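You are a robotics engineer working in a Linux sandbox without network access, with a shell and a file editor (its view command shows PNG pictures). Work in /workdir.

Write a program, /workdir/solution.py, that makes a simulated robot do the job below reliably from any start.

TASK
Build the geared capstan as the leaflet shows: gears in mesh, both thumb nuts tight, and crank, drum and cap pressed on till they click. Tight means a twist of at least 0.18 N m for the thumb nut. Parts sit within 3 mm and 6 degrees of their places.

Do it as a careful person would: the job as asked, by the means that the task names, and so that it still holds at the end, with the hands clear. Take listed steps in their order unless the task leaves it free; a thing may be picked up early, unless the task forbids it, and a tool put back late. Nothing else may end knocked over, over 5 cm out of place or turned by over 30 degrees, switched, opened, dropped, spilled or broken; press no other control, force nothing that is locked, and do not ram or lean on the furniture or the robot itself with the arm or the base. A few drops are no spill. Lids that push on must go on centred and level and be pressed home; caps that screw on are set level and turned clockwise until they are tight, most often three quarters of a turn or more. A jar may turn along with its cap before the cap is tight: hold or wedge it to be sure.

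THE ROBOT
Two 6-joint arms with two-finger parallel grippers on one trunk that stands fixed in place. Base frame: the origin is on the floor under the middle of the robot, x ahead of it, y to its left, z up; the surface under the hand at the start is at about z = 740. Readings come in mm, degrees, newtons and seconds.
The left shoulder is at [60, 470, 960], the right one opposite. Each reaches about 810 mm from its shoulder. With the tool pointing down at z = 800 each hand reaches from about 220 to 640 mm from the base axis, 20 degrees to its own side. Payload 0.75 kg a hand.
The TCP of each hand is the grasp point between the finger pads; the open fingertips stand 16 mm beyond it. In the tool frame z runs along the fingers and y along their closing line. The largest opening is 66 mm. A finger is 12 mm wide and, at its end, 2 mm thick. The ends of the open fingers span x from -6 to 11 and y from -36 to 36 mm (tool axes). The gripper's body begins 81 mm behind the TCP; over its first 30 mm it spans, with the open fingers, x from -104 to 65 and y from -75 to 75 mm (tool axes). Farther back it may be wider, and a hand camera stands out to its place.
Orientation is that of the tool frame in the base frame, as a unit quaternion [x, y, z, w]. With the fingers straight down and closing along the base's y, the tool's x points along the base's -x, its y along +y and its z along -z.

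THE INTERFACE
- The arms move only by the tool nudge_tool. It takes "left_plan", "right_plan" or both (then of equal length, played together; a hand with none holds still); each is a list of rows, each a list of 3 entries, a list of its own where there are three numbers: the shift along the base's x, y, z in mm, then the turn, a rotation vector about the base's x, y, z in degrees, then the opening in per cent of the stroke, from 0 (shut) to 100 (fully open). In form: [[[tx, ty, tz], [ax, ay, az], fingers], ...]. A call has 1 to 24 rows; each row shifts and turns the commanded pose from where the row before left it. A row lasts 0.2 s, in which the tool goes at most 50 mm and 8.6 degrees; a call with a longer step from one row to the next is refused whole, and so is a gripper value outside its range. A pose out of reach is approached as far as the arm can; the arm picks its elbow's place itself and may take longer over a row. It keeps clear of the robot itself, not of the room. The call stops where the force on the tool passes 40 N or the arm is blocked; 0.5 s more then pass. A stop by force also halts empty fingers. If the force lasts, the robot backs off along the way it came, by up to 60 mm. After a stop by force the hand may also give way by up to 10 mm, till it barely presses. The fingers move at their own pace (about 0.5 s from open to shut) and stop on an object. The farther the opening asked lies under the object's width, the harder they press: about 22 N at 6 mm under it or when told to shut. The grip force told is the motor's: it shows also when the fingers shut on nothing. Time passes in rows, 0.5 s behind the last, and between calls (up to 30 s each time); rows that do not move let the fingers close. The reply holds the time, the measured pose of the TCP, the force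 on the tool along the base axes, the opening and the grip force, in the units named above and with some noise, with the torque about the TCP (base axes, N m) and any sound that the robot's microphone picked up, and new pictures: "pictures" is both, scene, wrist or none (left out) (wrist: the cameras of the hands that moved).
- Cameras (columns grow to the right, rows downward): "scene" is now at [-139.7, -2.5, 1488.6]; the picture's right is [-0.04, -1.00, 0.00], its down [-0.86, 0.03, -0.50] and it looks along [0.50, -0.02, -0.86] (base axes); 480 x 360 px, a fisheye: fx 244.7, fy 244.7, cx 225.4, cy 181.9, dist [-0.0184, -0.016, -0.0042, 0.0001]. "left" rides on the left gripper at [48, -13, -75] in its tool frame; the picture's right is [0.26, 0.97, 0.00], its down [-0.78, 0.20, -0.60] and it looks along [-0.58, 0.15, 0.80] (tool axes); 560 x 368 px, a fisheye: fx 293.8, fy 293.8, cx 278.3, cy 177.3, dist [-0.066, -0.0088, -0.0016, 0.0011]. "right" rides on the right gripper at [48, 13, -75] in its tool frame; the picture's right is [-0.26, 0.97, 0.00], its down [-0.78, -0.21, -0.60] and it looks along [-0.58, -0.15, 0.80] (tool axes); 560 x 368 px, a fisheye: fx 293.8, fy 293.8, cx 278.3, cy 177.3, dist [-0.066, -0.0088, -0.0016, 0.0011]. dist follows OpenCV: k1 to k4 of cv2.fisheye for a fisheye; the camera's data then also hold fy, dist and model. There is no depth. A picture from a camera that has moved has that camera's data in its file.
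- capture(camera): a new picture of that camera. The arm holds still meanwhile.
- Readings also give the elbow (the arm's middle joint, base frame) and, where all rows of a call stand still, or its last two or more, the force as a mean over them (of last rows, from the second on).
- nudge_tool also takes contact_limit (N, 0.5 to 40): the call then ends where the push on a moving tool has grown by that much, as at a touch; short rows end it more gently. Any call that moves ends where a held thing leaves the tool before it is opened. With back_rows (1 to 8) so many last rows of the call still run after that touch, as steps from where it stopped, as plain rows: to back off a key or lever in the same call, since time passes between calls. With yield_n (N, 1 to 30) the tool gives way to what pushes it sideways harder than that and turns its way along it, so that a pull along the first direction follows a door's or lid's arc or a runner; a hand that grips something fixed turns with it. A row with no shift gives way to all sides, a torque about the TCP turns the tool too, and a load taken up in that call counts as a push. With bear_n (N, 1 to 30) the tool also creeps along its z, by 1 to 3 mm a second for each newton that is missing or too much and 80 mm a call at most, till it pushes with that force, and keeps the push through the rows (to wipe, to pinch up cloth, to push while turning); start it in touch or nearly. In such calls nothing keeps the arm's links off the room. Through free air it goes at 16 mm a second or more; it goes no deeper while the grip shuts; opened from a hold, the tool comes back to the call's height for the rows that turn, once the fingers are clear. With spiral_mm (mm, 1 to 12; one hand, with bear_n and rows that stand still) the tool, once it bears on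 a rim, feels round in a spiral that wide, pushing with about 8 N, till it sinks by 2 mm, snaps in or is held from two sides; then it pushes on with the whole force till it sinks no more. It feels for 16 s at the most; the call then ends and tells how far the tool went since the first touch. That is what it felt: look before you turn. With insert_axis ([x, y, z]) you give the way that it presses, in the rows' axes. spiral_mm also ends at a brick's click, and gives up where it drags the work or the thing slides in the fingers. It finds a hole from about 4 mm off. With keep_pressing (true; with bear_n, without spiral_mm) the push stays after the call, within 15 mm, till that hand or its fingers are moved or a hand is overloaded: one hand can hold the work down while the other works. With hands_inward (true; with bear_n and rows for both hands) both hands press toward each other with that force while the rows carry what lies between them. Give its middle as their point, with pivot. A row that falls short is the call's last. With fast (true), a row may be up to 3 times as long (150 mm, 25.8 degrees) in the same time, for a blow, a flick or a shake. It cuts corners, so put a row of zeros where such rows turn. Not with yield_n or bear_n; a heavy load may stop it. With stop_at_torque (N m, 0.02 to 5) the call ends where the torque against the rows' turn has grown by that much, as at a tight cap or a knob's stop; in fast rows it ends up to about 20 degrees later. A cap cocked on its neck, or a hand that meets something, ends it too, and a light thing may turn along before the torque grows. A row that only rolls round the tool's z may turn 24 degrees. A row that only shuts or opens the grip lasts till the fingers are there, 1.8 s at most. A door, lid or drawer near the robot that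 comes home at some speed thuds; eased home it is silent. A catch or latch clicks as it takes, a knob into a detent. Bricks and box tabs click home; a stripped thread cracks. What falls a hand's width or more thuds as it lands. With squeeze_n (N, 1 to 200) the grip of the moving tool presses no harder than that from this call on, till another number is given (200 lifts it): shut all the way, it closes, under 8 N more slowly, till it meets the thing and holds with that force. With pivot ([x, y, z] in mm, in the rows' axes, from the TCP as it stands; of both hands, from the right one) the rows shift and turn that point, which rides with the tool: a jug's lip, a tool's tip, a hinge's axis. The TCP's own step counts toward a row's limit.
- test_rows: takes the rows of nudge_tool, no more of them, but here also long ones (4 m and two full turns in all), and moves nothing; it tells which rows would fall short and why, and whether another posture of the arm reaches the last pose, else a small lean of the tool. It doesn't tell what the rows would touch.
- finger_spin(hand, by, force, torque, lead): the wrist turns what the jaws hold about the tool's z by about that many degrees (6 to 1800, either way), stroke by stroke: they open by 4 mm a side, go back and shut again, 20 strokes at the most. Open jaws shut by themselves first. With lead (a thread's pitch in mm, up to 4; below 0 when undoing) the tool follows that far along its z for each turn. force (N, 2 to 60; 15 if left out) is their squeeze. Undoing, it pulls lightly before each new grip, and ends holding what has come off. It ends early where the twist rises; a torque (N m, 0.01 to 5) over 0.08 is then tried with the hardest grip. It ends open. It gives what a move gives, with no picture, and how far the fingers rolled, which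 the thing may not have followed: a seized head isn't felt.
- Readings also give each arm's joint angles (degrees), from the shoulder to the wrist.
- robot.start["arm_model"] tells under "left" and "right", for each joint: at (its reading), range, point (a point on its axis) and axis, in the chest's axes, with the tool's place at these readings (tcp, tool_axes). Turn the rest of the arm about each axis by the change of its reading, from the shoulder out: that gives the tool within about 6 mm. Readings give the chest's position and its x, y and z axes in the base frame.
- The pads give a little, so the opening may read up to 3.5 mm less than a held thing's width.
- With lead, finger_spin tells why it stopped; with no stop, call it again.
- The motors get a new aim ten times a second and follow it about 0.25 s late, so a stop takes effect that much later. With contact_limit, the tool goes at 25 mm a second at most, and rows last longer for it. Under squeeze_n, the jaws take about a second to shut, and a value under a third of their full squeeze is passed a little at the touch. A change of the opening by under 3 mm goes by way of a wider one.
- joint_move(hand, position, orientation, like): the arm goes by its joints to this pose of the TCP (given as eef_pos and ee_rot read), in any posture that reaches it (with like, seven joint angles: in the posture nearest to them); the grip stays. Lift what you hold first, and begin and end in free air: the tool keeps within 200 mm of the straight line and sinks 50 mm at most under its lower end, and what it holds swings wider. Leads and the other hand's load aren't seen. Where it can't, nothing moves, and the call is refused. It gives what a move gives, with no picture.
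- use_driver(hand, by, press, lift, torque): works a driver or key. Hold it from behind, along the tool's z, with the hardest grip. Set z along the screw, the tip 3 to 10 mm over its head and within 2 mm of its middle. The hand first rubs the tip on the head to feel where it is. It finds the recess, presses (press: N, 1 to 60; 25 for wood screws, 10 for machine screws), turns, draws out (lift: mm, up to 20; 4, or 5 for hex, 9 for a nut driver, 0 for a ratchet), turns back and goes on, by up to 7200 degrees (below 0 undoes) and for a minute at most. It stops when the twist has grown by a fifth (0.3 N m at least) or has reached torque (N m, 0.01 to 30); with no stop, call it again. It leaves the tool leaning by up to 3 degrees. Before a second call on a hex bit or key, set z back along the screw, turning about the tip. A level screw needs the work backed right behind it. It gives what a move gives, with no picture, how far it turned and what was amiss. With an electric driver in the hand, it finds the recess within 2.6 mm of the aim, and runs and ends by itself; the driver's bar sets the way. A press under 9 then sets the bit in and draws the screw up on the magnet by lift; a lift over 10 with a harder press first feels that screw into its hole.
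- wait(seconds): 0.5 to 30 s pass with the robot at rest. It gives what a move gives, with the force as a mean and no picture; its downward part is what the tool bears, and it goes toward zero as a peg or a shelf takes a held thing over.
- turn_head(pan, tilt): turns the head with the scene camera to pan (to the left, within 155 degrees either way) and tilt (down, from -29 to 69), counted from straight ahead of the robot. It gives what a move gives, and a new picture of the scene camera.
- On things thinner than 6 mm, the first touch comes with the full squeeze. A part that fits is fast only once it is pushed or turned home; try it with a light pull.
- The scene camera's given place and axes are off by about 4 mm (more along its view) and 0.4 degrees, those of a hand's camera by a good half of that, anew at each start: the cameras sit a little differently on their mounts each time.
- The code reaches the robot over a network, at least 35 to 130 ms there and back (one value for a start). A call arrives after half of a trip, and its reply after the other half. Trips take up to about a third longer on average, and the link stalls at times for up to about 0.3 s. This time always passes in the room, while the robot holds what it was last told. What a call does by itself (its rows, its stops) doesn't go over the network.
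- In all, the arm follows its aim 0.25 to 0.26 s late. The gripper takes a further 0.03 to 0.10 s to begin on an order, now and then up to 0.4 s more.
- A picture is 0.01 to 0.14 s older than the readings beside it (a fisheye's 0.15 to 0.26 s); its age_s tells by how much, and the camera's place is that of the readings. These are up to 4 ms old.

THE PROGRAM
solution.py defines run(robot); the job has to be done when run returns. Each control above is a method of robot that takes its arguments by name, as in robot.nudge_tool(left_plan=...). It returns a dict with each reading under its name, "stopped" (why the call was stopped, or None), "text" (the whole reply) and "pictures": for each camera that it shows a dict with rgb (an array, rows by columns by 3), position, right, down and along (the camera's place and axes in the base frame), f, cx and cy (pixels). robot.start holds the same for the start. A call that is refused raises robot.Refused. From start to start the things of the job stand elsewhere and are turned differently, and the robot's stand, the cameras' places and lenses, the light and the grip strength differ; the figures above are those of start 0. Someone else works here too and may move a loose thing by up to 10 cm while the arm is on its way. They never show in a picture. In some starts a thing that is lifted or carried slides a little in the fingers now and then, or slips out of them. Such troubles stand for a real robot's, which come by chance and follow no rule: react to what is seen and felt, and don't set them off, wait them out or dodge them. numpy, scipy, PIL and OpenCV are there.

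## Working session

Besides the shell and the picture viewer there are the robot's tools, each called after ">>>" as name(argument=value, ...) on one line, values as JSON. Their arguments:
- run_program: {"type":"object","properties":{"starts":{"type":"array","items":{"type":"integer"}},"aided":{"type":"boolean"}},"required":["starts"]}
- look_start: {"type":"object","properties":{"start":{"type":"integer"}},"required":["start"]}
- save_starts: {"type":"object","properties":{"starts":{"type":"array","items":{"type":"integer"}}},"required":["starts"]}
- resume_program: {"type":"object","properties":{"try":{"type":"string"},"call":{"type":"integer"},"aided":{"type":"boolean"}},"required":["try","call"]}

Start 0 reads:
clock: 0.0
left_eef_pos: [388.3, 152.4, 978.7]
left_ee_rot: [0.002, 1.0, 0.008, -0.008]
left_wrist_force: [0.1, 0.3, 0.2]
left_moment: [0.01, -0.01, 0.01]
left_width: 66.0
left_grip_force: 0.0
left_joint angles: [44.0, 21.2, 0.0, 76.4, 0.0, 83.7, 43.8]
left_elbow: [178.0, 356.2, 1218.0]
right_eef_pos: [277.4, -80.3, 1074.2]
right_ee_rot: [-0.003, 1.0, -0.01, -0.005]
right_wrist_force: [-0.4, -0.3, 0.2]
right_moment: [0.06, 0.02, 0.0]
right_width: 66.0
right_grip_force: 0.1
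right_joint angles: [60.9, 19.2, 0.0, 61.2, 0.0, 100.8, 60.5]
right_elbow: [135.1, -334.9, 1224.0]
chest position: [0.0, -0.1, 960.1]
chest axes: [[1.0, 0.0, 0.0], [0.0, 1.0, 0.0], [0.0, 0.0, 1.0]]
head pan, tilt: [-2.1, 59.9]
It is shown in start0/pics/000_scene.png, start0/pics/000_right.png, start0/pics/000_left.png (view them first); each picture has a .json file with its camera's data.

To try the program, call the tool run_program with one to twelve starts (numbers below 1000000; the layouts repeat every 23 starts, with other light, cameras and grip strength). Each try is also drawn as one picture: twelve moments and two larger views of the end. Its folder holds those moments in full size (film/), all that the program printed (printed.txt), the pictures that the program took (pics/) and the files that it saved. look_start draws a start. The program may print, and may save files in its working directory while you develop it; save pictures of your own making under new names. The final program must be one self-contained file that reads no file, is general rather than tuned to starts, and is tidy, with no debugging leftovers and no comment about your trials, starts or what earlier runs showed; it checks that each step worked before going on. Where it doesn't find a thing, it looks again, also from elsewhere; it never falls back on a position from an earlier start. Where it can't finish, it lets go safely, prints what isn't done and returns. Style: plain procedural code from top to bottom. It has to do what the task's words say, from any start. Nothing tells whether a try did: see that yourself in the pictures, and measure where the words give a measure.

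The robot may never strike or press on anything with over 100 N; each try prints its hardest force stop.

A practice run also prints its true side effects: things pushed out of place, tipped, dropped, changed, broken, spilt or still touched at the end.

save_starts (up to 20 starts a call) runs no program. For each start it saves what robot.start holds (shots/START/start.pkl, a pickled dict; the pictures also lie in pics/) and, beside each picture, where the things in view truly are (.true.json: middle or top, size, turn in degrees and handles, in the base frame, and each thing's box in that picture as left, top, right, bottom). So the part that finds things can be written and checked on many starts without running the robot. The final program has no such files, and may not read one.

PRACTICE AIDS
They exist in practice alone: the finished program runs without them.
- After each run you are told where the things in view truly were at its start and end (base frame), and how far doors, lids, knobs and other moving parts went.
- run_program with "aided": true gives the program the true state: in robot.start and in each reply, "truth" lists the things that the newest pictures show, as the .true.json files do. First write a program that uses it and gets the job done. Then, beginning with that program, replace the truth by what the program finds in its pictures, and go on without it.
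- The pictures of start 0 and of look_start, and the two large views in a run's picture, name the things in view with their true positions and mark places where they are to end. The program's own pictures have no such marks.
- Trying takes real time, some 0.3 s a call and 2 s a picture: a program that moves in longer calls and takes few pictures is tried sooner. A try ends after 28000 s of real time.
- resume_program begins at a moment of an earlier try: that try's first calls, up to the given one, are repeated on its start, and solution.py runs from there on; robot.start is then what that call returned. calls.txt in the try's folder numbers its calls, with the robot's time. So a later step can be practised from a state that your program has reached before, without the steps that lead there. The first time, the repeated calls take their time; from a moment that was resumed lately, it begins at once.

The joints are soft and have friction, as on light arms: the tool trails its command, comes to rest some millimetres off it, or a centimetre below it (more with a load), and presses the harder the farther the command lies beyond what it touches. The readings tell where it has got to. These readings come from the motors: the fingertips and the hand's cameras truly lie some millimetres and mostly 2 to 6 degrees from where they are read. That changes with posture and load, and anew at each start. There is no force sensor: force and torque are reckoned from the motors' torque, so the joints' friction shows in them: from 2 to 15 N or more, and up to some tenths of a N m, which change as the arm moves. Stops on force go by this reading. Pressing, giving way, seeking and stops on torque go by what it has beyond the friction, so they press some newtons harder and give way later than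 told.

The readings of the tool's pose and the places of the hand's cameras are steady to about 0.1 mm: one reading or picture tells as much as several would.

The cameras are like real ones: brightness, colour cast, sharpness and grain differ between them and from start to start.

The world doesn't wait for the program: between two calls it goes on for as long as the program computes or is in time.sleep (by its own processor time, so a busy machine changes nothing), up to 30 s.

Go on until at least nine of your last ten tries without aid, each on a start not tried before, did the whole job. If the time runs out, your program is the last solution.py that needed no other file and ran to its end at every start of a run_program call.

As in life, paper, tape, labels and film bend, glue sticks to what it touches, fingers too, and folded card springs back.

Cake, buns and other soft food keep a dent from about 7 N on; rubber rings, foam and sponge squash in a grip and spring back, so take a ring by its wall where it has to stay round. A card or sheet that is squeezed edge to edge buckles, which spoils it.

```bash
cd /workdir; ls -laR . | head -50; for f in start0/pics/*.json; do echo $f; cat $f; echo; done; nproc; free -g; python3 --version
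```

```text
.:
total 16
drwxr-xr-x  4 agent agent 4096 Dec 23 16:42 .
drwxr-xr-x 22 root  root  4096 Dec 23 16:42 ..
drwxr-xr-x  2 agent agent 4096 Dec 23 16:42 pics
drwxr-xr-x  3 agent agent 4096 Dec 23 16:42 start0

./pics:
total 8
drwxr-xr-x 2 agent agent 4096 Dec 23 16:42 .
drwxr-xr-x 4 agent agent 4096 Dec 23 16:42 ..

./start0:
total 12
drwxr-xr-x 3 agent agent 4096 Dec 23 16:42 .
drwxr-xr-x 4 agent agent 4096 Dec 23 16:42 ..
drwxr-xr-x 2 agent agent 4096 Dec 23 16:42 pics

./start0/pics:
total 860
drwxr-xr-x 2 agent agent   4096 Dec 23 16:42 .
drwxr-xr-x 3 agent agent   4096 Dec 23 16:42 ..
-rw-r--r-- 1 agent agent    273 Jan  1  1970 000_left.json
-rw-r--r-- 1 agent agent 316330 Jan  1  1970 000_left.png
-rw-r--r-- 1 agent agent    274 Jan  1  1970 000_right.json
-rw-r--r-- 1 agent agent 314546 Jan  1  1970 000_right.png
-rw-r--r-- 1 agent agent    272 Jan  1  1970 000_scene.json
-rw-r--r-- 1 agent agent 224140 Jan  1  1970 000_scene.png
start0/pics/000_left.json
{"position": [341.7, 137.7, 1054.8], "right": [-0.2518, 0.9676, 0.0206], "down": [0.7859, 0.1921, 0.5878], "along": [0.5648, 0.1641, -0.8088], "f": 293.8, "cx": 278.3, "cy": 177.3, "fy": 293.8, "dist": [-0.066, -0.0088, -0.0016, 0.0011], "model": "fisheye", "age_s": 0.213}
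start0/pics/000_right.json
{"position": [231.7, -65.7, 1148.6], "right": [0.2507, 0.9679, -0.0192], "down": [0.7827, -0.191, 0.5923], "along": [0.5697, -0.1636, -0.8054], "f": 293.8, "cx": 278.3, "cy": 177.3, "fy": 293.8, "dist": [-0.066, -0.0088, -0.0016, 0.0011], "model": "fisheye", "age_s": 0.234}
start0/pics/000_scene.json
{"position": [-139.7, -2.5, 1488.6], "right": [-0.0368, -0.9993, 0.0], "down": [-0.8644, 0.0318, -0.5018], "along": [0.5014, -0.0185, -0.865], "f": 244.7, "cx": 225.4, "cy": 181.9, "fy": 244.7, "dist": [-0.0184, -0.016, -0.0042, 0.0001], "model": "fisheye", "age_s": 0.24}
2
               total        used        free      shared  buff/cache   available
Mem:               3           0           3           0           0           3
Swap:              0           0           0
Python 3.13.15
```

View /workdir/start0/pics/000_scene.png

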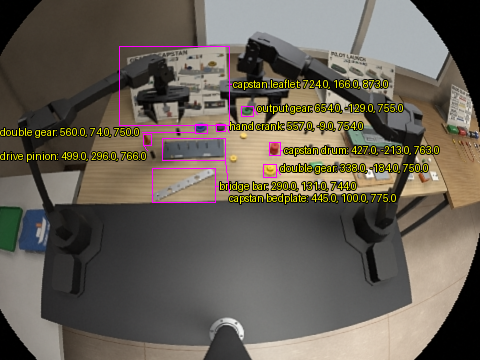

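View /workdir/start0/pics/000_right.png

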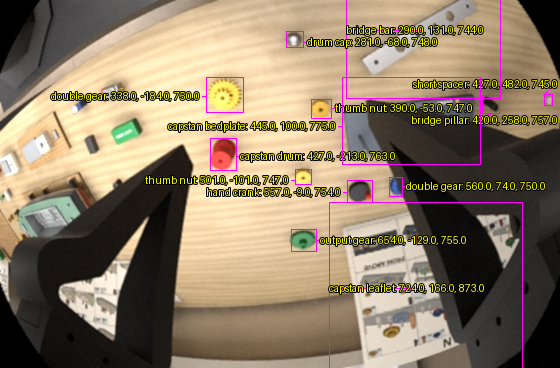

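View /workdir/start0/pics/000_left.png

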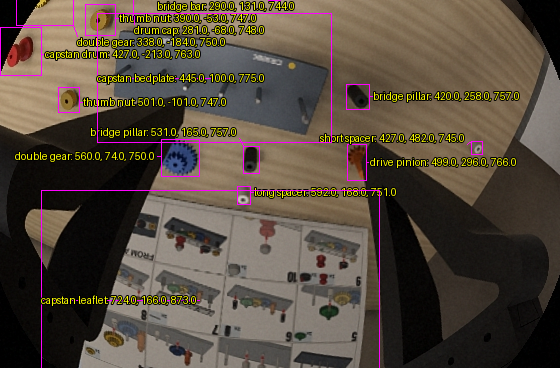

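>>> save_starts(starts=[0,1,2,3,4,5,6,7,8,9,10,11,12,13,14,15,16,17,18,19])

```text
shots/0: start.pkl, pics/000_scene.true.json, pics/000_right.true.json, pics/000_left.true.json
shots/1: start.pkl, pics/000_scene.true.json, pics/000_right.true.json, pics/000_left.true.json
shots/2: start.pkl, pics/000_scene.true.json, pics/000_right.true.json, pics/000_left.true.json
shots/3: start.pkl, pics/000_scene.true.json, pics/000_right.true.json, pics/000_left.true.json
shots/4: start.pkl, pics/000_scene.true.json, pics/000_right.true.json, pics/000_left.true.json
shots/5: start.pkl, pics/000_scene.true.json, pics/000_right.true.json, pics/000_left.true.json
shots/6: start.pkl, pics/000_scene.true.json, pics/000_right.true.json, pics/000_left.true.json
shots/7: start.pkl, pics/000_scene.true.json, pics/000_right.true.json, pics/000_left.true.json
shots/8: start.pkl, pics/000_scene.true.json, pics/000_right.true.json, pics/000_left.true.json
shots/9: start.pkl, pics/000_scene.true.json, pics/000_right.true.json, pics/000_left.true.json
shots/10: start.pkl, pics/000_scene.true.json, pics/000_right.true.json, pics/000_left.true.json
shots/11: start.pkl, pics/000_scene.true.json, pics/000_right.true.json, pics/000_left.true.json
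shots/12: start.pkl, pics/000_scene.true.json, pics/000_right.true.json, pics/000_left.true.json
shots/13: start.pkl, pics/000_scene.true.json, pics/000_right.true.json, pics/000_left.true.json
shots/14: start.pkl, pics/000_scene.true.json, pics/000_right.true.json, pics/000_left.true.json
shots/15: start.pkl, pics/000_scene.true.json, pics/000_right.true.json, pics/000_left.true.json
shots/16: start.pkl, pics/000_scene.true.json, pics/000_right.true.json, pics/000_left.true.json
shots/17: start.pkl, pics/000_scene.true.json, pics/000_right.true.json, pics/000_left.true.json
shots/18: start.pkl, pics/000_scene.true.json, pics/000_right.true.json, pics/000_left.true.json
shots/19: start.pkl, pics/000_scene.true.json, pics/000_right.true.json, pics/000_left.true.json
```

>>> look_start(start=1)

```text
clock: 0.0
left_eef_pos: [365.4, 202.3, 1010.8]
left_ee_rot: [0.001, 1.0, 0.007, -0.008]
left_wrist_force: [0.1, 0.0, 0.4]
left_moment: [-0.03, -0.03, 0.0]
left_width: 66.0
left_grip_force: 0.1
left_joint angles: [41.2, 10.4, 0.0, 86.1, 0.0, 84.8, 41.1]
left_elbow: [145.0, 396.1, 1243.9]
right_eef_pos: [344.8, -70.2, 992.0]
right_ee_rot: [-0.004, 1.0, -0.01, -0.007]
right_wrist_force: [-0.7, 0.3, -0.6]
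right_moment: [-0.03, 0.03, 0.01]
right_width: 66.0
right_grip_force: 0.0
right_joint angles: [54.5, 28.5, 0.0, 62.2, 0.0, 90.7, 54.1]
right_elbow: [173.0, -311.2, 1194.9]
chest position: [0.1, -0.1, 960.0]
chest axes: [[1.0, 0.0, 0.0], [0.0, 1.0, 0.0], [0.0, 0.0, 1.0]]
head pan, tilt: [13.7, 41.9]
pictures: runs/002_start1/pics/000_scene.png, runs/002_start1/pics/000_right.png, runs/002_start1/pics/000_left.png
```

```bash
cd /workdir; ls -R shots/0 runs; for f in shots/0/pics/*.true.json; do echo $f; python3 -c "
import json,sys
d=json.load(open('$f'))
print(type(d))
for t in (d if isinstance(d,list) else d.items()): print(t)
"; done; python3 -c "
import pickle
d=pickle.load(open('shots/0/start.pkl','rb'))
for k,v in d.items():
    if k!='pictures': print(k, repr(v))
for k,v in d['pictures'].items(): print(k, {a:(b if a!='rgb' else b.shape) for a,b in v.items()})
"; pip list 2>/dev/null
```

```text
runs:
002_start1

runs/002_start1:
pics

runs/002_start1/pics:
000_left.json
000_left.png
000_right.json
000_right.png
000_scene.json
000_scene.png

shots/0:
pics
start.pkl

shots/0/pics:
000_left.json
000_left.png
000_left.true.json
000_right.json
000_right.png
000_right.true.json
000_scene.json
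000_scene.png
000_scene.true.json
shots/0/pics/000_left.true.json
<class 'dict'>
('time_s', 0.0)
('things', [{'name': 'drive pinion', 'centre': [499.0, 296.0, 766.0], 'size': [27.0, 27.0, 53.0], 'yaw': 101.0, 'tilt': 0, 'foot_top_z': [740.0, 793.0], 'box': [347, 144, 366, 180]}, {'name': 'double gear', 'centre': [560.0, 74.0, 750.0], 'size': [51.0, 51.0, 21.0], 'yaw': -122.0, 'tilt': 0, 'foot_top_z': [740.0, 761.0], 'box': [161, 139, 199, 176]}, {'name': 'double gear', 'centre': [338.0, -184.0, 750.0], 'size': [51.0, 51.0, 21.0], 'yaw': -10.0, 'tilt': 0, 'foot_top_z': [740.0, 761.0], 'box': [16, -43, 73, 25]}, {'name': 'output gear', 'centre': [654.0, -129.0, 755.0], 'size': [51.0, 51.0, 31.0], 'yaw': -44.0, 'tilt': 0, 'foot_top_z': [740.0, 771.0]}, {'name': 'short spacer', 'centre': [427.0, 482.0, 745.0], 'size': [15.0, 14.0, 11.0], 'yaw': 41.0, 'tilt': 0, 'foot_top_z': [740.0, 751.0], 'box': [471, 141, 482, 154]}, {'name': 'long spacer', 'centre': [592.0, 168.0, 751.0], 'size': [15.0, 14.0, 22.0], 'yaw': -11.0, 'tilt': 0, 'foot_top_z': [740.0, 762.0], 'box': [237, 186, 250, 204]}, {'name': 'bridge pillar', 'centre': [531.0, 165.0, 757.0], 'size': [16.0, 15.0, 34.0], 'yaw': 109.0, 'tilt': 0, 'foot_top_z': [740.0, 774.0], 'box': [243, 146, 259, 173]}, {'name': 'bridge pillar', 'centre': [420.0, 258.0, 757.0], 'size': [16.0, 15.0, 34.0], 'yaw': 25.0, 'tilt': 0, 'foot_top_z': [740.0, 774.0], 'box': [346, 84, 369, 109]}, {'name': 'bridge bar', 'centre': [290.0, 131.0, 744.0], 'size': [232.0, 30.0, 9.0], 'yaw': -64.0, 'tilt': 0, 'foot_top_z': [740.0, 749.0], 'box': [157, -63, 404, -5]}, {'name': 'thumb nut', 'centre': [501.0, -101.0, 747.0], 'size': [26.0, 26.0, 14.0], 'yaw': 5.0, 'tilt': 0, 'foot_top_z': [740.0, 754.0], 'box': [58, 87, 79, 112]}, {'name': 'thumb nut', 'centre':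 [390.0, -53.0, 747.0], 'size': [26.0, 26.0, 14.0], 'yaw': 23.0, 'tilt': 0, 'foot_top_z': [740.0, 754.0], 'box': [85, 4, 115, 35]}, {'name': 'hand crank', 'centre': [557.0, -9.0, 754.0], 'size': [40.0, 40.0, 29.0], 'yaw': 88.0, 'tilt': 0, 'foot_top_z': [740.0, 769.0]}, {'name': 'capstan drum', 'centre': [427.0, -213.0, 763.0], 'size': [38.0, 38.0, 46.0], 'yaw': -134.0, 'tilt': 0, 'foot_top_z': [740.0, 786.0], 'box': [0, 27, 41, 75]}, {'name': 'drum cap', 'centre': [281.0, -68.0, 748.0], 'size': [22.0, 22.0, 16.0], 'yaw': -72.0, 'tilt': 0, 'foot_top_z': [740.0, 755.0], 'box': [94, -75, 130, -44]}, {'name': 'capstan bedplate', 'centre': [445.0, 100.0, 775.0], 'size': [240.0, 84.0, 70.0], 'yaw': -90.0, 'tilt': 0, 'foot_top_z': [740.0, 810.0], 'box': [97, 13, 331, 142]}, {'name': 'capstan leaflet', 'centre': [724.0, 166.0, 873.0], 'size': [420.0, 193.0, 265.0], 'yaw': -87.0, 'tilt': 0, 'foot_top_z': [740.0, 1005.0], 'box': [41, 190, 379, 405]}])
shots/0/pics/000_right.true.json
<class 'dict'>
('time_s', 0.0)
('things', [{'name': 'drive pinion', 'centre': [499.0, 296.0, 766.0], 'size': [27.0, 27.0, 53.0], 'yaw': 101.0, 'tilt': 0, 'foot_top_z': [740.0, 793.0]}, {'name': 'double gear', 'centre': [560.0, 74.0, 750.0], 'size': [51.0, 51.0, 21.0], 'yaw': -122.0, 'tilt': 0, 'foot_top_z': [740.0, 761.0], 'box': [389, 177, 402, 196]}, {'name': 'double gear', 'centre': [338.0, -184.0, 750.0], 'size': [51.0, 51.0, 21.0], 'yaw': -10.0, 'tilt': 0, 'foot_top_z': [740.0, 761.0], 'box': [206, 77, 243, 112]}, {'name': 'output gear', 'centre': [654.0, -129.0, 755.0], 'size': [51.0, 51.0, 31.0], 'yaw': -44.0, 'tilt': 0, 'foot_top_z': [740.0, 771.0], 'box': [291, 229, 316, 251]}, {'name': 'short spacer', 'centre': [427.0, 482.0, 745.0], 'size': [15.0, 14.0, 11.0], 'yaw': 41.0, 'tilt': 0, 'foot_top_z':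 [740.0, 751.0], 'box': [544, 94, 552, 105]}, {'name': 'long spacer', 'centre': [592.0, 168.0, 751.0], 'size': [15.0, 14.0, 22.0], 'yaw': -11.0, 'tilt': 0, 'foot_top_z': [740.0, 762.0]}, {'name': 'bridge pillar', 'centre': [531.0, 165.0, 757.0], 'size': [16.0, 15.0, 34.0], 'yaw': 109.0, 'tilt': 0, 'foot_top_z': [740.0, 774.0]}, {'name': 'bridge pillar', 'centre': [420.0, 258.0, 757.0], 'size': [16.0, 15.0, 34.0], 'yaw': 25.0, 'tilt': 0, 'foot_top_z': [740.0, 774.0], 'box': [482, 95, 499, 113]}, {'name': 'bridge bar', 'centre': [290.0, 131.0, 744.0], 'size': [232.0, 30.0, 9.0], 'yaw': -64.0, 'tilt': 0, 'foot_top_z': [740.0, 749.0], 'box': [346, -38, 500, 98]}, {'name': 'thumb nut', 'centre': [501.0, -101.0, 747.0], 'size': [26.0, 26.0, 14.0], 'yaw': 5.0, 'tilt': 0, 'foot_top_z': [740.0, 754.0], 'box': [295, 169, 311, 184]}, {'name': 'thumb nut', 'centre': [390.0, -53.0, 747.0], 'size': [26.0, 26.0, 14.0], 'yaw': 23.0, 'tilt': 0, 'foot_top_z': [740.0, 754.0], 'box': [311, 99, 331, 118]}, {'name': 'hand crank', 'centre': [557.0, -9.0, 754.0], 'size': [40.0, 40.0, 29.0], 'yaw': 88.0, 'tilt': 0, 'foot_top_z': [740.0, 769.0], 'box': [347, 180, 372, 202]}, {'name': 'capstan drum', 'centre': [427.0, -213.0, 763.0], 'size': [38.0, 38.0, 46.0], 'yaw': -134.0, 'tilt': 0, 'foot_top_z': [740.0, 786.0], 'box': [210, 138, 236, 170]}, {'name': 'drum cap', 'centre': [281.0, -68.0, 748.0], 'size': [22.0, 22.0, 16.0], 'yaw': -72.0, 'tilt': 0, 'foot_top_z': [740.0, 755.0], 'box': [286, 31, 303, 47]}, {'name': 'capstan bedplate', 'centre': [445.0, 100.0, 775.0], 'size': [240.0, 84.0, 70.0], 'yaw': -90.0, 'tilt': 0, 'foot_top_z': [740.0, 810.0], 'box': [342, 77, 480, 164]}, {'name': 'capstan leaflet', 'centre': [724.0, 166.0, 873.0], 'size': [420.0, 193.0, 265.0], 'yaw': -87.0, 'tilt': 0, 'foot_top_z':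 [740.0, 1005.0], 'box': [329, 202, 522, 378]}])
shots/0/pics/000_scene.true.json
<class 'dict'>
('time_s', 0.0)
('things', [{'name': 'drive pinion', 'centre': [499.0, 296.0, 766.0], 'size': [27.0, 27.0, 53.0], 'yaw': 101.0, 'tilt': 0, 'foot_top_z': [740.0, 793.0], 'box': [143, 134, 151, 145]}, {'name': 'double gear', 'centre': [560.0, 74.0, 750.0], 'size': [51.0, 51.0, 21.0], 'yaw': -122.0, 'tilt': 0, 'foot_top_z': [740.0, 761.0], 'box': [195, 124, 207, 133]}, {'name': 'double gear', 'centre': [338.0, -184.0, 750.0], 'size': [51.0, 51.0, 21.0], 'yaw': -10.0, 'tilt': 0, 'foot_top_z': [740.0, 761.0], 'box': [263, 164, 276, 177]}, {'name': 'output gear', 'centre': [654.0, -129.0, 755.0], 'size': [51.0, 51.0, 31.0], 'yaw': -44.0, 'tilt': 0, 'foot_top_z': [740.0, 771.0], 'box': [241, 106, 253, 116]}, {'name': 'short spacer', 'centre': [427.0, 482.0, 745.0], 'size': [15.0, 14.0, 11.0], 'yaw': 41.0, 'tilt': 0, 'foot_top_z': [740.0, 751.0]}, {'name': 'long spacer', 'centre': [592.0, 168.0, 751.0], 'size': [15.0, 14.0, 22.0], 'yaw': -11.0, 'tilt': 0, 'foot_top_z': [740.0, 762.0]}, {'name': 'bridge pillar', 'centre': [531.0, 165.0, 757.0], 'size': [16.0, 15.0, 34.0], 'yaw': 109.0, 'tilt': 0, 'foot_top_z': [740.0, 774.0]}, {'name': 'bridge pillar', 'centre': [420.0, 258.0, 757.0], 'size': [16.0, 15.0, 34.0], 'yaw': 25.0, 'tilt': 0, 'foot_top_z': [740.0, 774.0]}, {'name': 'bridge bar', 'centre': [290.0, 131.0, 744.0], 'size': [232.0, 30.0, 9.0], 'yaw': -64.0, 'tilt': 0, 'foot_top_z': [740.0, 749.0], 'box': [152, 168, 215, 202]}, {'name': 'thumb nut', 'centre': [501.0, -101.0, 747.0], 'size': [26.0, 26.0, 14.0], 'yaw': 5.0, 'tilt': 0, 'foot_top_z': [740.0, 754.0]}, {'name': 'thumb nut', 'centre': [390.0, -53.0, 747.0], 'size': [26.0, 26.0, 14.0], 'yaw': 23.0, 'tilt': 0, 'foot_top_z':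 [740.0, 754.0]}, {'name': 'hand crank', 'centre': [557.0, -9.0, 754.0], 'size': [40.0, 40.0, 29.0], 'yaw': 88.0, 'tilt': 0, 'foot_top_z': [740.0, 769.0], 'box': [216, 124, 225, 131]}, {'name': 'capstan drum', 'centre': [427.0, -213.0, 763.0], 'size': [38.0, 38.0, 46.0], 'yaw': -134.0, 'tilt': 0, 'foot_top_z': [740.0, 786.0], 'box': [269, 142, 280, 155]}, {'name': 'drum cap', 'centre': [281.0, -68.0, 748.0], 'size': [22.0, 22.0, 16.0], 'yaw': -72.0, 'tilt': 0, 'foot_top_z': [740.0, 755.0]}, {'name': 'capstan bedplate', 'centre': [445.0, 100.0, 775.0], 'size': [240.0, 84.0, 70.0], 'yaw': -90.0, 'tilt': 0, 'foot_top_z': [740.0, 810.0], 'box': [162, 138, 225, 160]}, {'name': 'capstan leaflet', 'centre': [724.0, 166.0, 873.0], 'size': [420.0, 193.0, 265.0], 'yaw': -87.0, 'tilt': 0, 'foot_top_z': [740.0, 1005.0], 'box': [119, 46, 229, 125]}])
stopped None
text 'clock: 0.0\nleft_eef_pos: [388.3, 152.4, 978.7]\nleft_ee_rot: [0.002, 1.0, 0.008, -0.008]\nleft_wrist_force: [0.1, 0.3, 0.2]\nleft_moment: [0.01, -0.01, 0.01]\nleft_width: 66.0\nleft_grip_force: 0.0\nleft_joint angles: [44.0, 21.2, 0.0, 76.4, 0.0, 83.7, 43.8]\nleft_elbow: [178.0, 356.2, 1218.0]\nright_eef_pos: [277.4, -80.3, 1074.2]\nright_ee_rot: [-0.003, 1.0, -0.01, -0.005]\nright_wrist_force: [-0.4, -0.3, 0.2]\nright_moment: [0.06, 0.02, 0.0]\nright_width: 66.0\nright_grip_force: 0.1\nright_joint angles: [60.9, 19.2, 0.0, 61.2, 0.0, 100.8, 60.5]\nright_elbow: [135.1, -334.9, 1224.0]\nchest position: [0.0, -0.1, 960.1]\nchest axes: [[1.0, 0.0, 0.0], [0.0, 1.0, 0.0], [0.0, 0.0, 1.0]]\nhead pan, tilt: [-2.1, 59.9]'
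clock 0.0
left_eef_pos [388.3, 152.4, 978.7]
left_ee_rot [0.002, 1.0, 0.008, -0.008]
left_wrist_force [0.1, 0.3, 0.2]
left_moment [0.01, -0.01, 0.01]
left_width 66.0
left_grip_force 0.0
left_joint angles [44.0, 21.2, 0.0, 76.4, 0.0, 83.7, 43.8]
left_elbow [178.0, 356.2, 1218.0]
right_eef_pos [277.4, -80.3, 1074.2]
right_ee_rot [-0.003, 1.0, -0.01, -0.005]
right_wrist_force [-0.4, -0.3, 0.2]
right_moment [0.06, 0.02, 0.0]
right_width 66.0
right_grip_force 0.1
right_joint angles [60.9, 19.2, 0.0, 61.2, 0.0, 100.8, 60.5]
right_elbow [135.1, -334.9, 1224.0]
chest position [0.0, -0.1, 960.1]
chest axes [[1.0, 0.0, 0.0], [0.0, 1.0, 0.0], [0.0, 0.0, 1.0]]
head pan, tilt [-2.1, 59.9]
arm_model {'left': {'at': [44.05, 21.22, 0.0, 76.39, 0.01, 83.72, 43.77], 'range': [[-175.0, 175.0], [-104.0, 70.0], [0.0, 0.0], [2.0, 178.0], [-175.0, 175.0], [-105.0, 126.0], [-175.0, 175.0]], 'point': [[60.0, 470.0, -48.0], [60.0, 470.0, 0.0], [60.0, 470.0, 0.0], [177.9, 355.9, 258.1], [320.4, 218.1, 231.6], [391.7, 149.2, 218.4], [389.9, 150.8, 113.7]], 'axis': [[0.0, 0.0, -1.0], [0.6953, 0.7187, 0.0], [0.0, 0.0, 0.0], [0.6953, 0.7187, 0.0], [-0.7124, 0.6892, 0.1324], [0.6953, 0.7187, -0.0001], [0.0168, -0.0161, 0.9997]], 'slides': [False, False, False, False, False, False, False], 'tcp': [388.4, 152.4, 18.7], 'tool_axes': [[-0.9999, 0.0039, 0.016], [0.0042, 0.9999, 0.016], [-0.016, 0.016, -0.9997]]}, 'right': {'at': [60.85, 19.17, 0.0, 61.21, 0.02, 100.85, 60.52], 'range': [[-175.0, 175.0], [-104.0, 70.0], [0.0, 0.0], [2.0, 178.0], [-175.0, 175.0], [-105.0, 126.0], [-175.0, 175.0]], 'point': [[60.0, -470.0, -48.0], [60.0, -470.0, 0.0], [60.0, -470.0, 0.0], [135.4, -334.8, 263.8], [231.4, -162.6, 297.2], [279.4, -76.5, 313.9], [278.3, -78.4, 209.2]], 'axis': [[0.0, 0.0, 1.0], [-0.8734, 0.487, 0.0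], [0.0, 0.0, 0.0], [-0.8734, 0.487, 0.0], [0.4802, 0.8611, 0.1671], [-0.8734, 0.487, 0.0004], [-0.0108, -0.0185, -0.9998]], 'slides': [False, False, False, False, False, False, False], 'tcp': [277.4, -80.2, 114.2], 'tool_axes': [[-0.9999, -0.005, 0.0101], [-0.0052, 0.9998, -0.0185], [-0.01, -0.0185, -0.9998]]}}
scene {'position': array([-139.7,   -2.5, 1488.6]), 'right': array([-0.0368, -0.9993,  0.    ]), 'down': array([-0.8644,  0.0318, -0.5018]), 'along': array([ 0.5014, -0.0185, -0.865 ]), 'f': 244.7, 'cx': 225.4, 'cy': 181.9, 'fy': 244.7, 'dist': array([-0.0184, -0.016 , -0.0042,  0.0001]), 'model': 'fisheye', 'age_s': 0.24, 'rgb': (360, 480, 3)}
right {'position': array([ 231.7,  -65.7, 1148.6]), 'right': array([ 0.2507,  0.9679, -0.0192]), 'down': array([ 0.7827, -0.191 ,  0.5923]), 'along': array([ 0.5697, -0.1636, -0.8054]), 'f': 293.8, 'cx': 278.3, 'cy': 177.3, 'fy': 293.8, 'dist': array([-0.066 , -0.0088, -0.0016,  0.0011]), 'model': 'fisheye', 'age_s': 0.234, 'rgb': (368, 560, 3)}
left {'position': array([ 341.7,  137.7, 1054.8]), 'right': array([-0.2518,  0.9676,  0.0206]), 'down': array([0.7859, 0.1921, 0.5878]), 'along': array([ 0.5648,  0.1641, -0.8088]), 'f': 293.8, 'cx': 278.3, 'cy': 177.3, 'fy': 293.8, 'dist': array([-0.066 , -0.0088, -0.0016,  0.0011]), 'model': 'fisheye', 'age_s': 0.213, 'rgb': (368, 560, 3)}
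```

View /workdir/runs/002_start1/pics/000_scene.png

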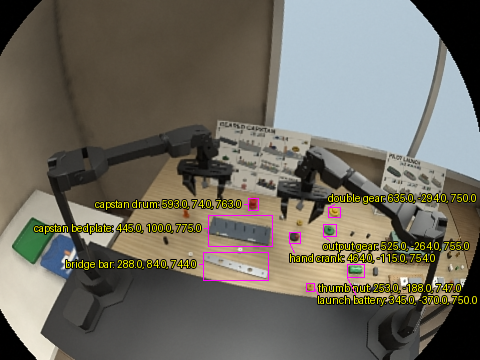

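>>> save_starts(starts=[20,21,22,23,24,25,46,47])

```text
shots/20: start.pkl, pics/000_scene.true.json, pics/000_right.true.json, pics/000_left.true.json
shots/21: start.pkl, pics/000_scene.true.json, pics/000_right.true.json, pics/000_left.true.json
shots/22: start.pkl, pics/000_scene.true.json, pics/000_right.true.json, pics/000_left.true.json
shots/23: start.pkl, pics/000_scene.true.json, pics/000_right.true.json, pics/000_left.true.json
shots/24: start.pkl, pics/000_scene.true.json, pics/000_right.true.json, pics/000_left.true.json
shots/25: start.pkl, pics/000_scene.true.json, pics/000_right.true.json, pics/000_left.true.json
shots/46: start.pkl, pics/000_scene.true.json, pics/000_right.true.json, pics/000_left.true.json
shots/47: start.pkl, pics/000_scene.true.json, pics/000_right.true.json, pics/000_left.true.json
```

```bash
cd /workdir; cat > tools_layout.py <<'E'
import json,glob,pickle,collections
import numpy as np
allt=collections.defaultdict(list)
for s in sorted(int(p.split('/')[-1]) for p in glob.glob('shots/*')):
    th={}
    for c in ('scene','left','right'):
        d=json.load(open(f'shots/{s}/pics/000_{c}.true.json'))
        for t in d['things']:
            th[(t['name'],tuple(t['centre']))]=t
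    st=pickle.load(open(f'shots/{s}/start.pkl','rb'))
    print(s, st['left_eef_pos'], st['right_eef_pos'], st['head pan, tilt'], st['chest position'], st['pictures']['scene']['position'])
    for k,t in th.items():
        allt[t['name']].append((s,t['centre'],t['yaw'],t['tilt'],t['size'],t['foot_top_z']))
for n,l in allt.items():
    print(n)
    print('   ', '; '.join(f"{s}:{int(c[0])},{int(c[1])},{int(c[2])} y{int(y)} t{t}" for s,c,y,t,sz,ft in l))
    print('   ', set(tuple(x[4]) for x in l), set(tuple(x[5]) for x in l))
E
python3 tools_layout.py; python3 -c "import cv2,scipy,numpy,PIL;print(cv2.__version__,scipy.__version__,numpy.__version__,PIL.__version__)"; python3 -c "import matplotlib" ; python3 -c "import torch"; python3 -c "import sklearn"; which gcc g++
```

```text
0 [388.3, 152.4, 978.7] [277.4, -80.3, 1074.2] [-2.1, 59.9] [0.0, -0.1, 960.1] [-139.7   -2.5 1488.6]
1 [365.4, 202.3, 1010.8] [344.8, -70.2, 992.0] [13.7, 41.9] [0.1, -0.1, 960.0] [-124.8   20.  1512.7]
2 [348.3, 232.2, 1041.6] [338.6, -98.5, 1024.3] [19.6, 39.1] [-0.2, 0.1, 960.1] [-125.4   29.1 1516.9]
3 [379.9, 267.3, 1030.7] [341.1, -88.9, 1002.0] [0.3, 34.1] [-0.2, -0.0, 960.0] [-1.1740e+02  5.0000e-01  1.5247e+03]
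4 [401.6, 287.8, 977.9] [276.8, -80.9, 1078.2] [-17.8, 55.3] [0.2, 0.0, 959.9] [-138.   -22.1 1494.2]
5 [339.1, 245.7, 1045.7] [346.6, -60.7, 1013.3] [18.7, 38.8] [0.2, -0.0, 959.9] [-124.8   27.7 1517.3]
6 [381.4, 248.3, 974.9] [284.5, -48.4, 1074.4] [0.9, 57.4] [0.1, -0.0, 960.1] [-1.3680e+02  1.0000e+00  1.4916e+03]
7 [321.1, 328.9, 1030.1] [286.5, 12.5, 948.1] [11.8, 68.8] [0.0, -0.0, 960.0] [-151.9   11.5 1479. ]
8 [325.0, 138.6, 1036.4] [277.5, -80.1, 1047.9] [13.9, 68.7] [-0.4, 0.0, 960.1] [-152.3   13.5 1479. ]
9 [322.4, 145.5, 1004.3] [334.3, -113.4, 998.0] [-2.7, 56.6] [-0.2, -0.0, 960.0] [-136.    -3.4 1492.5]
10 [379.8, 174.0, 986.7] [272.8, -95.1, 1054.6] [25.3, 45.0] [0.0, 0.0, 960.0] [-132.7   35.1 1508.2]
11 [362.3, 207.8, 1039.2] [324.8, -137.5, 1004.2] [0.9, 32.3] [-0.0, -0.2, 959.9] [-1.1650e+02  1.4000e+00  1.5274e+03]
12 [345.1, 235.9, 1023.8] [285.9, -32.7, 1052.9] [29.2, 40.5] [-0.1, -0.0, 960.0] [-132.3   41.8 1514.8]
13 [371.4, 191.3, 1013.1] [275.1, -85.5, 1064.4] [29.9, 56.5] [-0.1, -0.1, 960.0] [-145.3   35.5 1492.7]
14 [358.4, 214.6, 1010.3] [324.8, -137.3, 1013.1] [25.2, 68.8] [0.1, 0.3, 959.9] [-154.7   24.6 1475.2]
15 [380.4, 295.6, 1013.6] [279.4, -69.4, 1048.1] [31.4, 40.4] [-0.1, -0.0, 960.0] [-133.8   44.6 1514.9]
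16 [397.7, 218.9, 1006.4] [341.1, -86.9, 977.2] [1.9, 42.1] [-0.1, -0.2, 960.3] [-122.6    2.7 1512.3]
17 [268.0, 111.0, 1061.5] [264.5, -115.9, 1075.2] [-1.6, 67.4] [-0.1, -0.0, 960.0] [-148.9   -1.6 1480.3]
18 [366.4, 254.2, 1049.2] [348.5, -46.4, 1001.6] [-4.1, 54.7] [0.0, -0.0, 960.1] [-134.    -5.3 1495. ]
19 [363.3, 206.9, 1031.0] [332.8, -115.8, 1030.7] [1.9, 35.5] [-0.1, 0.2, 959.9] [-118.2    2.9 1522.4]
20 [302.0, 185.2, 1077.2] [337.7, -99.4, 1002.8] [14.9, 38.6] [0.2, 0.1, 960.3] [-123.1   22.3 1517.5]
21 [305.5, 179.2, 1060.6] [277.5, -79.3, 1060.5] [-0.6, 39.0] [-0.0, 0.0, 960.3] [-1.204e+02 -1.000e+00  1.517e+03]
22 [360.3, 212.1, 1028.8] [345.4, -68.1, 970.5] [5.3, 68.8] [-0.1, 0.2, 960.2] [-150.9    5.2 1479. ]
23 [390.1, 148.3, 970.0] [332.9, -116.7, 1036.7] [16.4, 68.8] [0.0, 0.2, 960.0] [-152.9   15.8 1479. ]
24 [346.7, 234.3, 1056.6] [282.2, -60.2, 1072.0] [13.0, 55.4] [0.1, -0.0, 960.0] [-136.5   16.2 1494.1]
25 [420.8, 254.4, 997.5] [333.7, -115.6, 1045.7] [12.1, 34.7] [0.0, -0.1, 960.1] [-119.8   18.7 1523.5]
46 [364.9, 203.8, 979.4] [335.1, -110.7, 998.7] [24.7, 64.3] [-0.0, 0.0, 960.1] [-150.6   26.  1483.6]
47 [434.2, 316.6, 1036.0] [341.4, -86.9, 1013.2] [-6.9, 67.9] [-0.0, -0.1, 960.0] [-150.    -6.9 1479.9]
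drive pinion
    0:499,296,766 y101 t0; 1:469,331,766 y-40 t0; 2:497,288,766 y-27 t0; 3:492,438,766 y-52 t0; 4:582,219,766 y122 t0; 5:378,428,766 y17 t0; 6:565,445,766 y-111 t0; 7:578,256,766 y82 t0; 8:413,479,766 y143 t0; 9:599,80,766 y-143 t0; 10:243,319,766 y-24 t0; 11:551,285,766 y-87 t0; 12:405,324,766 y120 t0; 13:554,95,766 y-169 t0; 14:594,349,766 y-159 t0; 15:315,461,766 y-87 t0; 16:386,273,766 y-55 t0; 17:518,-84,766 y-165 t0; 18:460,467,766 y-101 t0; 20:482,391,766 y161 t0; 21:439,416,766 y-139 t0; 22:569,186,766 y146 t0; 23:499,296,766 y101 t0; 24:469,331,766 y-40 t0; 25:497,288,766 y-27 t0; 46:499,296,766 y101 t0; 47:469,331,766 y-40 t0
    {(27.0, 27.0, 53.0)} {(740.0, 793.0)}
double gear
    0:560,74,750 y-122 t0; 0:338,-184,750 y-10 t0; 1:674,385,750 y44 t0; 1:635,-294,750 y-172 t0; 2:586,37,750 y23 t0; 2:575,-156,750 y116 t0; 3:561,343,750 y-131 t0; 3:550,38,750 y50 t0; 4:602,315,750 y-180 t0; 4:341,-26,750 y30 t0; 5:594,300,750 y15 t0; 5:410,-125,750 y-131 t0; 6:387,557,750 y18 t0; 6:674,244,750 y24 t0; 7:442,393,750 y114 t0; 7:299,-168,750 y-117 t0; 8:271,341,750 y-67 t0; 8:643,-102,750 y-96 t0; 9:384,366,750 y-48 t0; 9:309,-92,750 y174 t0; 10:576,261,750 y3 t0; 10:535,62,750 y-165 t0; 11:643,286,750 y70 t0; 11:613,25,750 y27 t0; 12:342,482,750 y79 t0; 12:522,-232,750 y74 t0; 13:265,190,750 y-146 t0; 13:535,-209,750 y-10 t0; 14:556,164,750 y-29 t0; 14:598,-313,750 y-55 t0; 15:546,259,750 y171 t0; 15:263,-55,750 y-26 t0; 16:298,458,750 y-129 t0; 16:422,-137,750 y66 t0; 17:574,338,750 y-24 t0; 17:353,-84,750 y-138 t0; 18:594,51,750 y-129 t0; 18:442,-119,750 y108 t0; 19:323,493,750 y48 t0; 19:513,-163,750 y58 t0; 20:531,296,750 y-19 t0; 20:480,-297,750 y-40 t0; 21:638,293,750 y-97 t0; 21:634,-34,750 y-173 t0; 22:369,382,750 y63 t0; 22:566,49,750 y160 t0; 23:560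,75,750 y-122 t0; 23:338,-184,750 y-10 t0; 24:674,385,750 y44 t0; 24:635,-294,750 y-172 t0; 25:586,37,750 y23 t0; 25:575,-156,750 y116 t0; 46:560,74,750 y-122 t0; 46:338,-184,750 y-10 t0; 47:674,385,750 y44 t0; 47:635,-294,750 y-172 t0
    {(51.0, 51.0, 21.0)} {(740.0, 761.0)}
output gear
    0:654,-129,755 y-44 t0; 1:525,-264,755 y-122 t0; 2:537,-49,755 y156 t0; 3:515,-72,755 y159 t0; 4:386,-118,755 y180 t0; 5:624,92,755 y50 t0; 6:586,-147,755 y128 t0; 7:506,19,755 y65 t0; 8:344,-83,755 y125 t0; 9:544,-83,755 y-48 t0; 10:377,-240,755 y-73 t0; 11:562,-154,755 y154 t0; 12:606,119,755 y105 t0; 13:392,-79,755 y-114 t0; 14:490,-275,755 y-77 t0; 15:547,129,755 y-167 t0; 16:598,-203,755 y85 t0; 17:568,-229,755 y105 t0; 18:608,168,755 y1 t0; 19:397,-271,755 y144 t0; 20:537,-88,755 y-107 t0; 21:313,-73,755 y151 t0; 22:337,1,755 y175 t0; 23:654,-128,755 y-44 t0; 24:525,-264,755 y-122 t0; 25:537,-49,755 y156 t0; 46:654,-129,755 y-44 t0; 47:525,-264,755 y-122 t0
    {(51.0, 51.0, 31.0)} {(740.0, 771.0)}
short spacer
    0:427,482,745 y41 t0; 1:294,251,745 y-142 t0; 2:294,368,745 y154 t0; 3:537,186,745 y-104 t0; 4:284,-11,745 y88 t0; 5:321,440,745 y115 t0; 6:594,564,745 y12 t0; 7:388,472,745 y-85 t0; 8:347,207,745 y117 t0; 9:339,94,745 y-101 t0; 10:464,317,745 y92 t0; 11:457,447,745 y-138 t0; 12:588,177,745 y-19 t0; 14:485,294,745 y-26 t0; 15:362,59,745 y15 t0; 16:251,340,745 y-56 t0; 17:426,434,745 y62 t0; 18:502,0,745 y-117 t0; 19:510,293,745 y-82 t0; 20:324,-91,745 y-65 t0; 21:408,3,745 y122 t0; 23:427,482,745 y41 t0; 24:294,251,745 y-142 t0; 25:294,368,745 y154 t0; 46:427,482,745 y41 t0; 47:294,251,745 y-142 t0
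    {(15.0, 14.0, 11.0)} {(740.0, 751.0)}
long spacer
    0:592,168,751 y-11 t0; 1:352,81,751 y-167 t0; 2:525,127,751 y17 t0; 3:440,410,751 y-56 t0; 4:392,397,751 y93 t0; 5:380,507,751 y-27 t0; 6:614,383,751 y-173 t0; 7:523,352,751 y-134 t0; 8:409,363,751 y-129 t0; 9:274,324,751 y159 t0; 10:463,391,751 y15 t0; 11:319,327,751 y18 t0; 12:595,469,751 y0 t0; 13:419,313,751 y-5 t0; 15:480,280,751 y135 t0; 16:594,287,751 y152 t0; 17:454,306,751 y-139 t0; 18:291,148,751 y-100 t0; 19:386,75,751 y35 t0; 20:318,278,751 y53 t0; 21:350,156,751 y2 t0; 22:470,350,751 y-120 t0; 23:592,169,751 y-11 t0; 24:352,81,751 y-167 t0; 25:525,127,751 y17 t0; 46:592,168,751 y-11 t0; 47:352,81,751 y-167 t0
    {(15.0, 14.0, 22.0)} {(740.0, 762.0)}
bridge pillar
    0:531,165,757 y109 t0; 0:420,258,757 y25 t0; 1:319,359,757 y-46 t0; 1:585,211,757 y-158 t0; 2:575,297,757 y3 t0; 2:441,355,757 y34 t0; 3:408,351,757 y-139 t0; 3:306,317,757 y-72 t0; 4:653,330,757 y171 t0; 4:424,283,757 y30 t0; 5:280,303,757 y18 t0; 5:395,385,757 y-118 t0; 6:473,307,757 y-90 t0; 6:710,331,757 y-18 t0; 7:365,313,757 y116 t0; 7:310,435,757 y106 t0; 8:520,133,757 y-34 t0; 8:327,422,757 y-36 t0; 9:647,307,757 y-96 t0; 9:265,369,757 y-38 t0; 10:279,256,757 y-140 t0; 10:435,263,757 y-43 t0; 11:395,141,757 y-171 t0; 11:300,402,757 y-149 t0; 12:347,362,757 y111 t0; 12:368,36,757 y-100 t0; 13:525,179,757 y-117 t0; 13:457,349,757 y6 t0; 14:441,337,757 y-69 t0; 15:440,327,757 y57 t0; 15:505,353,757 y33 t0; 16:452,388,757 y136 t0; 16:371,178,757 y89 t0; 17:501,455,757 y130 t0; 17:264,246,757 y118 t0; 18:286,417,757 y76 t0; 18:489,356,757 y104 t0; 19:595,287,757 y-129 t0; 19:423,26,757 y66 t0; 20:561,361,757 y127 t0; 20:515,228,757 y81 t0; 21:303,281,757 y81 t0; 22:538,316,757 y-56 t0; 22:520,169,757 y-65 t0; 23:531,165,757 y109 t0; 23:420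,258,757 y25 t0; 24:319,359,757 y-46 t0; 24:585,211,757 y-158 t0; 25:575,297,757 y3 t0; 25:441,355,757 y34 t0; 46:531,165,757 y109 t0; 46:420,258,757 y25 t0; 47:319,359,757 y-46 t0
    {(16.0, 15.0, 34.0)} {(740.0, 774.0)}
bridge bar
    0:290,131,744 y-64 t0; 1:288,84,744 y-95 t0; 2:286,158,744 y-100 t0; 3:326,91,744 y98 t0; 4:294,141,744 y-119 t0; 5:367,188,744 y-91 t0; 6:413,228,744 y92 t0; 7:287,146,744 y-62 t0; 8:288,135,744 y-90 t0; 9:271,171,744 y-91 t0; 10:290,100,744 y115 t0; 11:330,95,744 y-96 t0; 12:320,194,744 y-84 t0; 13:307,9,744 y91 t0; 14:305,158,744 y107 t0; 15:297,190,744 y-90 t0; 16:252,87,744 y-96 t0; 17:316,106,744 y-119 t0; 18:352,123,744 y-88 t0; 19:355,227,744 y72 t0; 20:287,128,744 y106 t0; 21:399,184,744 y91 t0; 22:308,212,744 y-86 t0; 23:290,131,744 y-64 t0; 24:288,84,744 y-95 t0; 25:286,158,744 y-100 t0; 46:290,131,744 y-64 t0; 47:288,84,744 y-95 t0
    {(232.0, 30.0, 9.0)} {(740.0, 749.0)}
thumb nut
    0:501,-101,747 y5 t0; 0:390,-53,747 y23 t0; 1:253,-188,747 y-63 t0; 1:537,-133,747 y-94 t0; 2:238,-229,747 y-79 t0; 2:260,-129,747 y-162 t0; 3:320,-110,747 y-163 t0; 3:255,147,747 y4 t0; 4:598,28,747 y23 t0; 4:445,-191,747 y-62 t0; 5:494,-5,747 y-80 t0; 5:533,-267,747 y124 t0; 6:425,-202,747 y-110 t0; 6:589,-30,747 y77 t0; 7:368,358,747 y-124 t0; 7:557,130,747 y163 t0; 8:591,-309,747 y4 t0; 8:343,56,747 y-12 t0; 9:355,-164,747 y-158 t0; 9:244,-82,747 y-165 t0; 10:255,-214,747 y95 t0; 10:514,-237,747 y-66 t0; 11:498,-66,747 y51 t0; 11:349,-166,747 y-90 t0; 12:348,-155,747 y-56 t0; 12:365,-10,747 y-176 t0; 13:563,47,747 y177 t0; 13:358,-156,747 y94 t0; 14:346,-84,747 y-134 t0; 14:385,-239,747 y-56 t0; 15:657,-217,747 y94 t0; 15:529,40,747 y-165 t0; 16:427,-282,747 y39 t0; 16:320,-5,747 y-115 t0; 17:284,-129,747 y-161 t0; 17:451,-157,747 y142 t0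; 18:467,-185,747 y-70 t0; 18:440,-41,747 y98 t0; 19:313,49,747 y111 t0; 19:338,-78,747 y-24 t0; 20:328,-29,747 y-158 t0; 21:632,-253,747 y5 t0; 21:593,-153,747 y82 t0; 22:544,-96,747 y-71 t0; 22:298,-155,747 y-133 t0; 23:501,-100,747 y5 t0; 23:390,-52,747 y23 t0; 24:253,-188,747 y-63 t0; 24:537,-133,747 y-94 t0; 25:238,-229,747 y-79 t0; 25:260,-129,747 y-162 t0; 46:501,-101,747 y5 t0; 46:390,-53,747 y23 t0; 47:253,-188,747 y-63 t0; 47:537,-133,747 y-94 t0
    {(26.0, 26.0, 14.0)} {(740.0, 754.0)}
hand crank
    0:557,-9,754 y88 t0; 1:464,-115,754 y-147 t0; 2:416,-302,754 y-121 t0; 3:567,-214,754 y-72 t0; 4:280,-226,754 y-15 t0; 5:588,-40,754 y-140 t0; 6:647,51,754 y4 t0; 7:533,182,754 y-180 t0; 8:448,-242,754 y2 t0; 9:416,-103,754 y-101 t0; 10:518,-137,754 y-14 t0; 11:431,-272,754 y-180 t0; 12:415,-85,754 y180 t0; 13:548,-121,754 y100 t0; 14:591,-1,754 y-116 t0; 15:519,-146,754 y95 t0; 16:564,111,754 y134 t0; 17:466,-262,754 y-142 t0; 18:529,-156,754 y89 t0; 19:524,-313,754 y-81 t0; 20:397,-232,754 y172 t0; 21:499,-98,754 y-46 t0; 22:445,-74,754 y17 t0; 23:557,-8,754 y88 t0; 24:464,-115,754 y-147 t0; 25:416,-302,754 y-121 t0; 46:557,-9,754 y88 t0; 47:464,-115,754 y-147 t0
    {(40.0, 40.0, 29.0)} {(740.0, 769.0)}
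capstan drum
    0:427,-213,763 y-134 t0; 1:593,74,763 y38 t0; 2:393,-169,763 y-64 t0; 3:363,-284,763 y4 t0; 4:517,-100,763 y34 t0; 5:619,-209,763 y22 t0; 6:453,-29,763 y129 t0; 7:565,-59,763 y-119 t0; 8:456,-133,763 y-96 t0; 9:536,-160,763 y116 t0; 10:536,-67,763 y164 t0; 11:403,-184,763 y-114 t0; 12:370,-259,763 y-104 t0; 13:361,-259,763 y-79 t0; 14:314,-259,763 y-111 t0; 15:447,-230,763 y-106 t0; 16:333,-84,763 y-122 t0; 17:529,-158,763 y-175 t0; 18:545,-262,763 y-160 t0; 19:415,-174,763 y-99 t0; 20:397,-168,763 y-59 t0; 21:400,-189,763 y-67 t0; 22:417,-145,763 y-9 t0; 23:427,-213,763 y-134 t0; 24:593,74,763 y38 t0; 25:393,-169,763 y-64 t0; 46:427,-213,763 y-134 t0; 47:593,74,763 y38 t0
    {(38.0, 38.0, 46.0)} {(740.0, 786.0)}
drum cap
    0:281,-68,748 y-72 t0; 1:553,-57,748 y-59 t0; 2:599,-302,748 y6 t0; 3:423,-83,748 y76 t0; 4:329,-108,748 y-100 t0; 5:365,-5,748 y-95 t0; 6:654,-54,748 y-131 t0; 7:246,-89,748 y-160 t0; 8:526,-101,748 y-37 t0; 9:418,-331,748 y167 t0; 10:418,-150,748 y23 t0; 11:393,21,748 y46 t0; 12:574,-31,748 y-4 t0; 13:412,-150,748 y-142 t0; 14:357,-162,748 y-34 t0; 15:366,-247,748 y170 t0; 16:540,-24,748 y-20 t0; 17:396,-301,748 y-167 t0; 18:323,-48,748 y169 t0; 19:310,-246,748 y-160 t0; 20:432,-97,748 y-24 t0; 21:365,2,748 y59 t0; 22:352,-230,748 y106 t0; 23:281,-68,748 y-72 t0; 24:553,-57,748 y-59 t0; 25:599,-302,748 y6 t0; 46:281,-68,748 y-72 t0; 47:553,-57,748 y-59 t0
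    {(22.0, 22.0, 16.0)} {(740.0, 755.0)}
capstan bedplate
    0:445,100,775 y-90 t0; 1:445,100,775 y-90 t0; 2:445,100,775 y-90 t0; 3:445,100,775 y-90 t0; 4:445,100,775 y-90 t0; 5:495,150,775 y-90 t0; 6:545,200,775 y-90 t0; 7:445,200,775 y-90 t0; 8:445,100,775 y-90 t0; 9:445,100,775 y-90 t0; 10:445,100,775 y-90 t0; 11:495,100,775 y-90 t0; 12:445,100,775 y-90 t0; 13:445,100,775 y-90 t0; 14:445,100,775 y-90 t0; 15:445,100,775 y-90 t0; 16:445,100,775 y-90 t0; 17:445,100,775 y-90 t0; 18:495,150,775 y-90 t0; 19:495,100,775 y-90 t0; 20:445,100,775 y-90 t0; 21:495,150,775 y-90 t0; 22:445,150,775 y-90 t0; 23:445,100,775 y-90 t0; 24:445,100,775 y-90 t0; 25:445,100,775 y-90 t0; 46:445,100,775 y-90 t0; 47:445,100,775 y-90 t0
    {(240.0, 84.0, 70.0)} {(740.0, 810.0)}
capstan leaflet
    0:724,166,873 y-87 t0; 13:710,96,873 y-86 t0; 23:724,166,873 y-87 t0; 25:753,177,873 y-92 t0
    {(420.0, 193.0, 265.0)} {(740.0, 1005.0)}
launch battery
    1:345,-370,750 y-86 t0; 2:345,-370,750 y-86 t0; 3:345,-370,750 y-86 t0; 9:345,-370,750 y-86 t0; 14:345,-370,750 y-86 t0; 16:345,-370,750 y-86 t0; 19:395,-370,750 y-86 t0; 20:345,-370,750 y-86 t0; 21:395,-320,750 y-86 t0; 22:345,-320,750 y-86 t0; 46:345,-370,750 y-86 t0; 47:345,-370,750 y-86 t0
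    {(56.0, 30.0, 20.0)} {(740.0, 760.0)}
launch motor
    4:270,-361,750 y-96 t0; 5:320,-311,750 y-96 t0; 6:370,-261,750 y-96 t0; 7:270,-261,750 y-96 t0; 8:270,-361,750 y-96 t0; 10:270,-361,750 y-96 t0; 11:320,-361,750 y-96 t0; 12:270,-361,750 y-96 t0; 13:270,-361,750 y-96 t0; 14:270,-361,750 y-96 t0; 15:270,-361,750 y-96 t0; 17:270,-361,750 y-96 t0; 18:321,-310,750 y-96 t0; 19:320,-361,750 y-96 t0; 20:270,-361,750 y-96 t0; 21:320,-311,750 y-96 t0; 22:270,-311,750 y-96 t0; 24:270,-361,750 y-96 t0; 47:270,-361,750 y-96 t0
    {(45.0, 24.0, 20.0)} {(740.0, 760.0)}
deck bollard
    14:440,-370,750 y-90 t0
    {(16.0, 16.0, 20.0)} {(740.0, 760.0)}
4.12.0 1.16.1 2.3.5 12.3.0Traceback (most recent call last):
  File "<string>", line 1, in <module>
    import matplotlib
ModuleNotFoundError: No module named 'matplotlib'
Traceback (most recent call last):
  File "<string>", line 1, in <module>
    import torch
ModuleNotFoundError: No module named 'torch'
Traceback (most recent call last):
  File "<string>", line 1, in <module>
    import sklearn
ModuleNotFoundError: No module named 'sklearn'
which: no gcc in (/usr/local/sbin:/usr/local/bin:/usr/sbin:/usr/bin:/sbin:/bin)
which: no g++ in (/usr/local/sbin:/usr/local/bin:/usr/sbin:/usr/bin:/sbin:/bin)
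```

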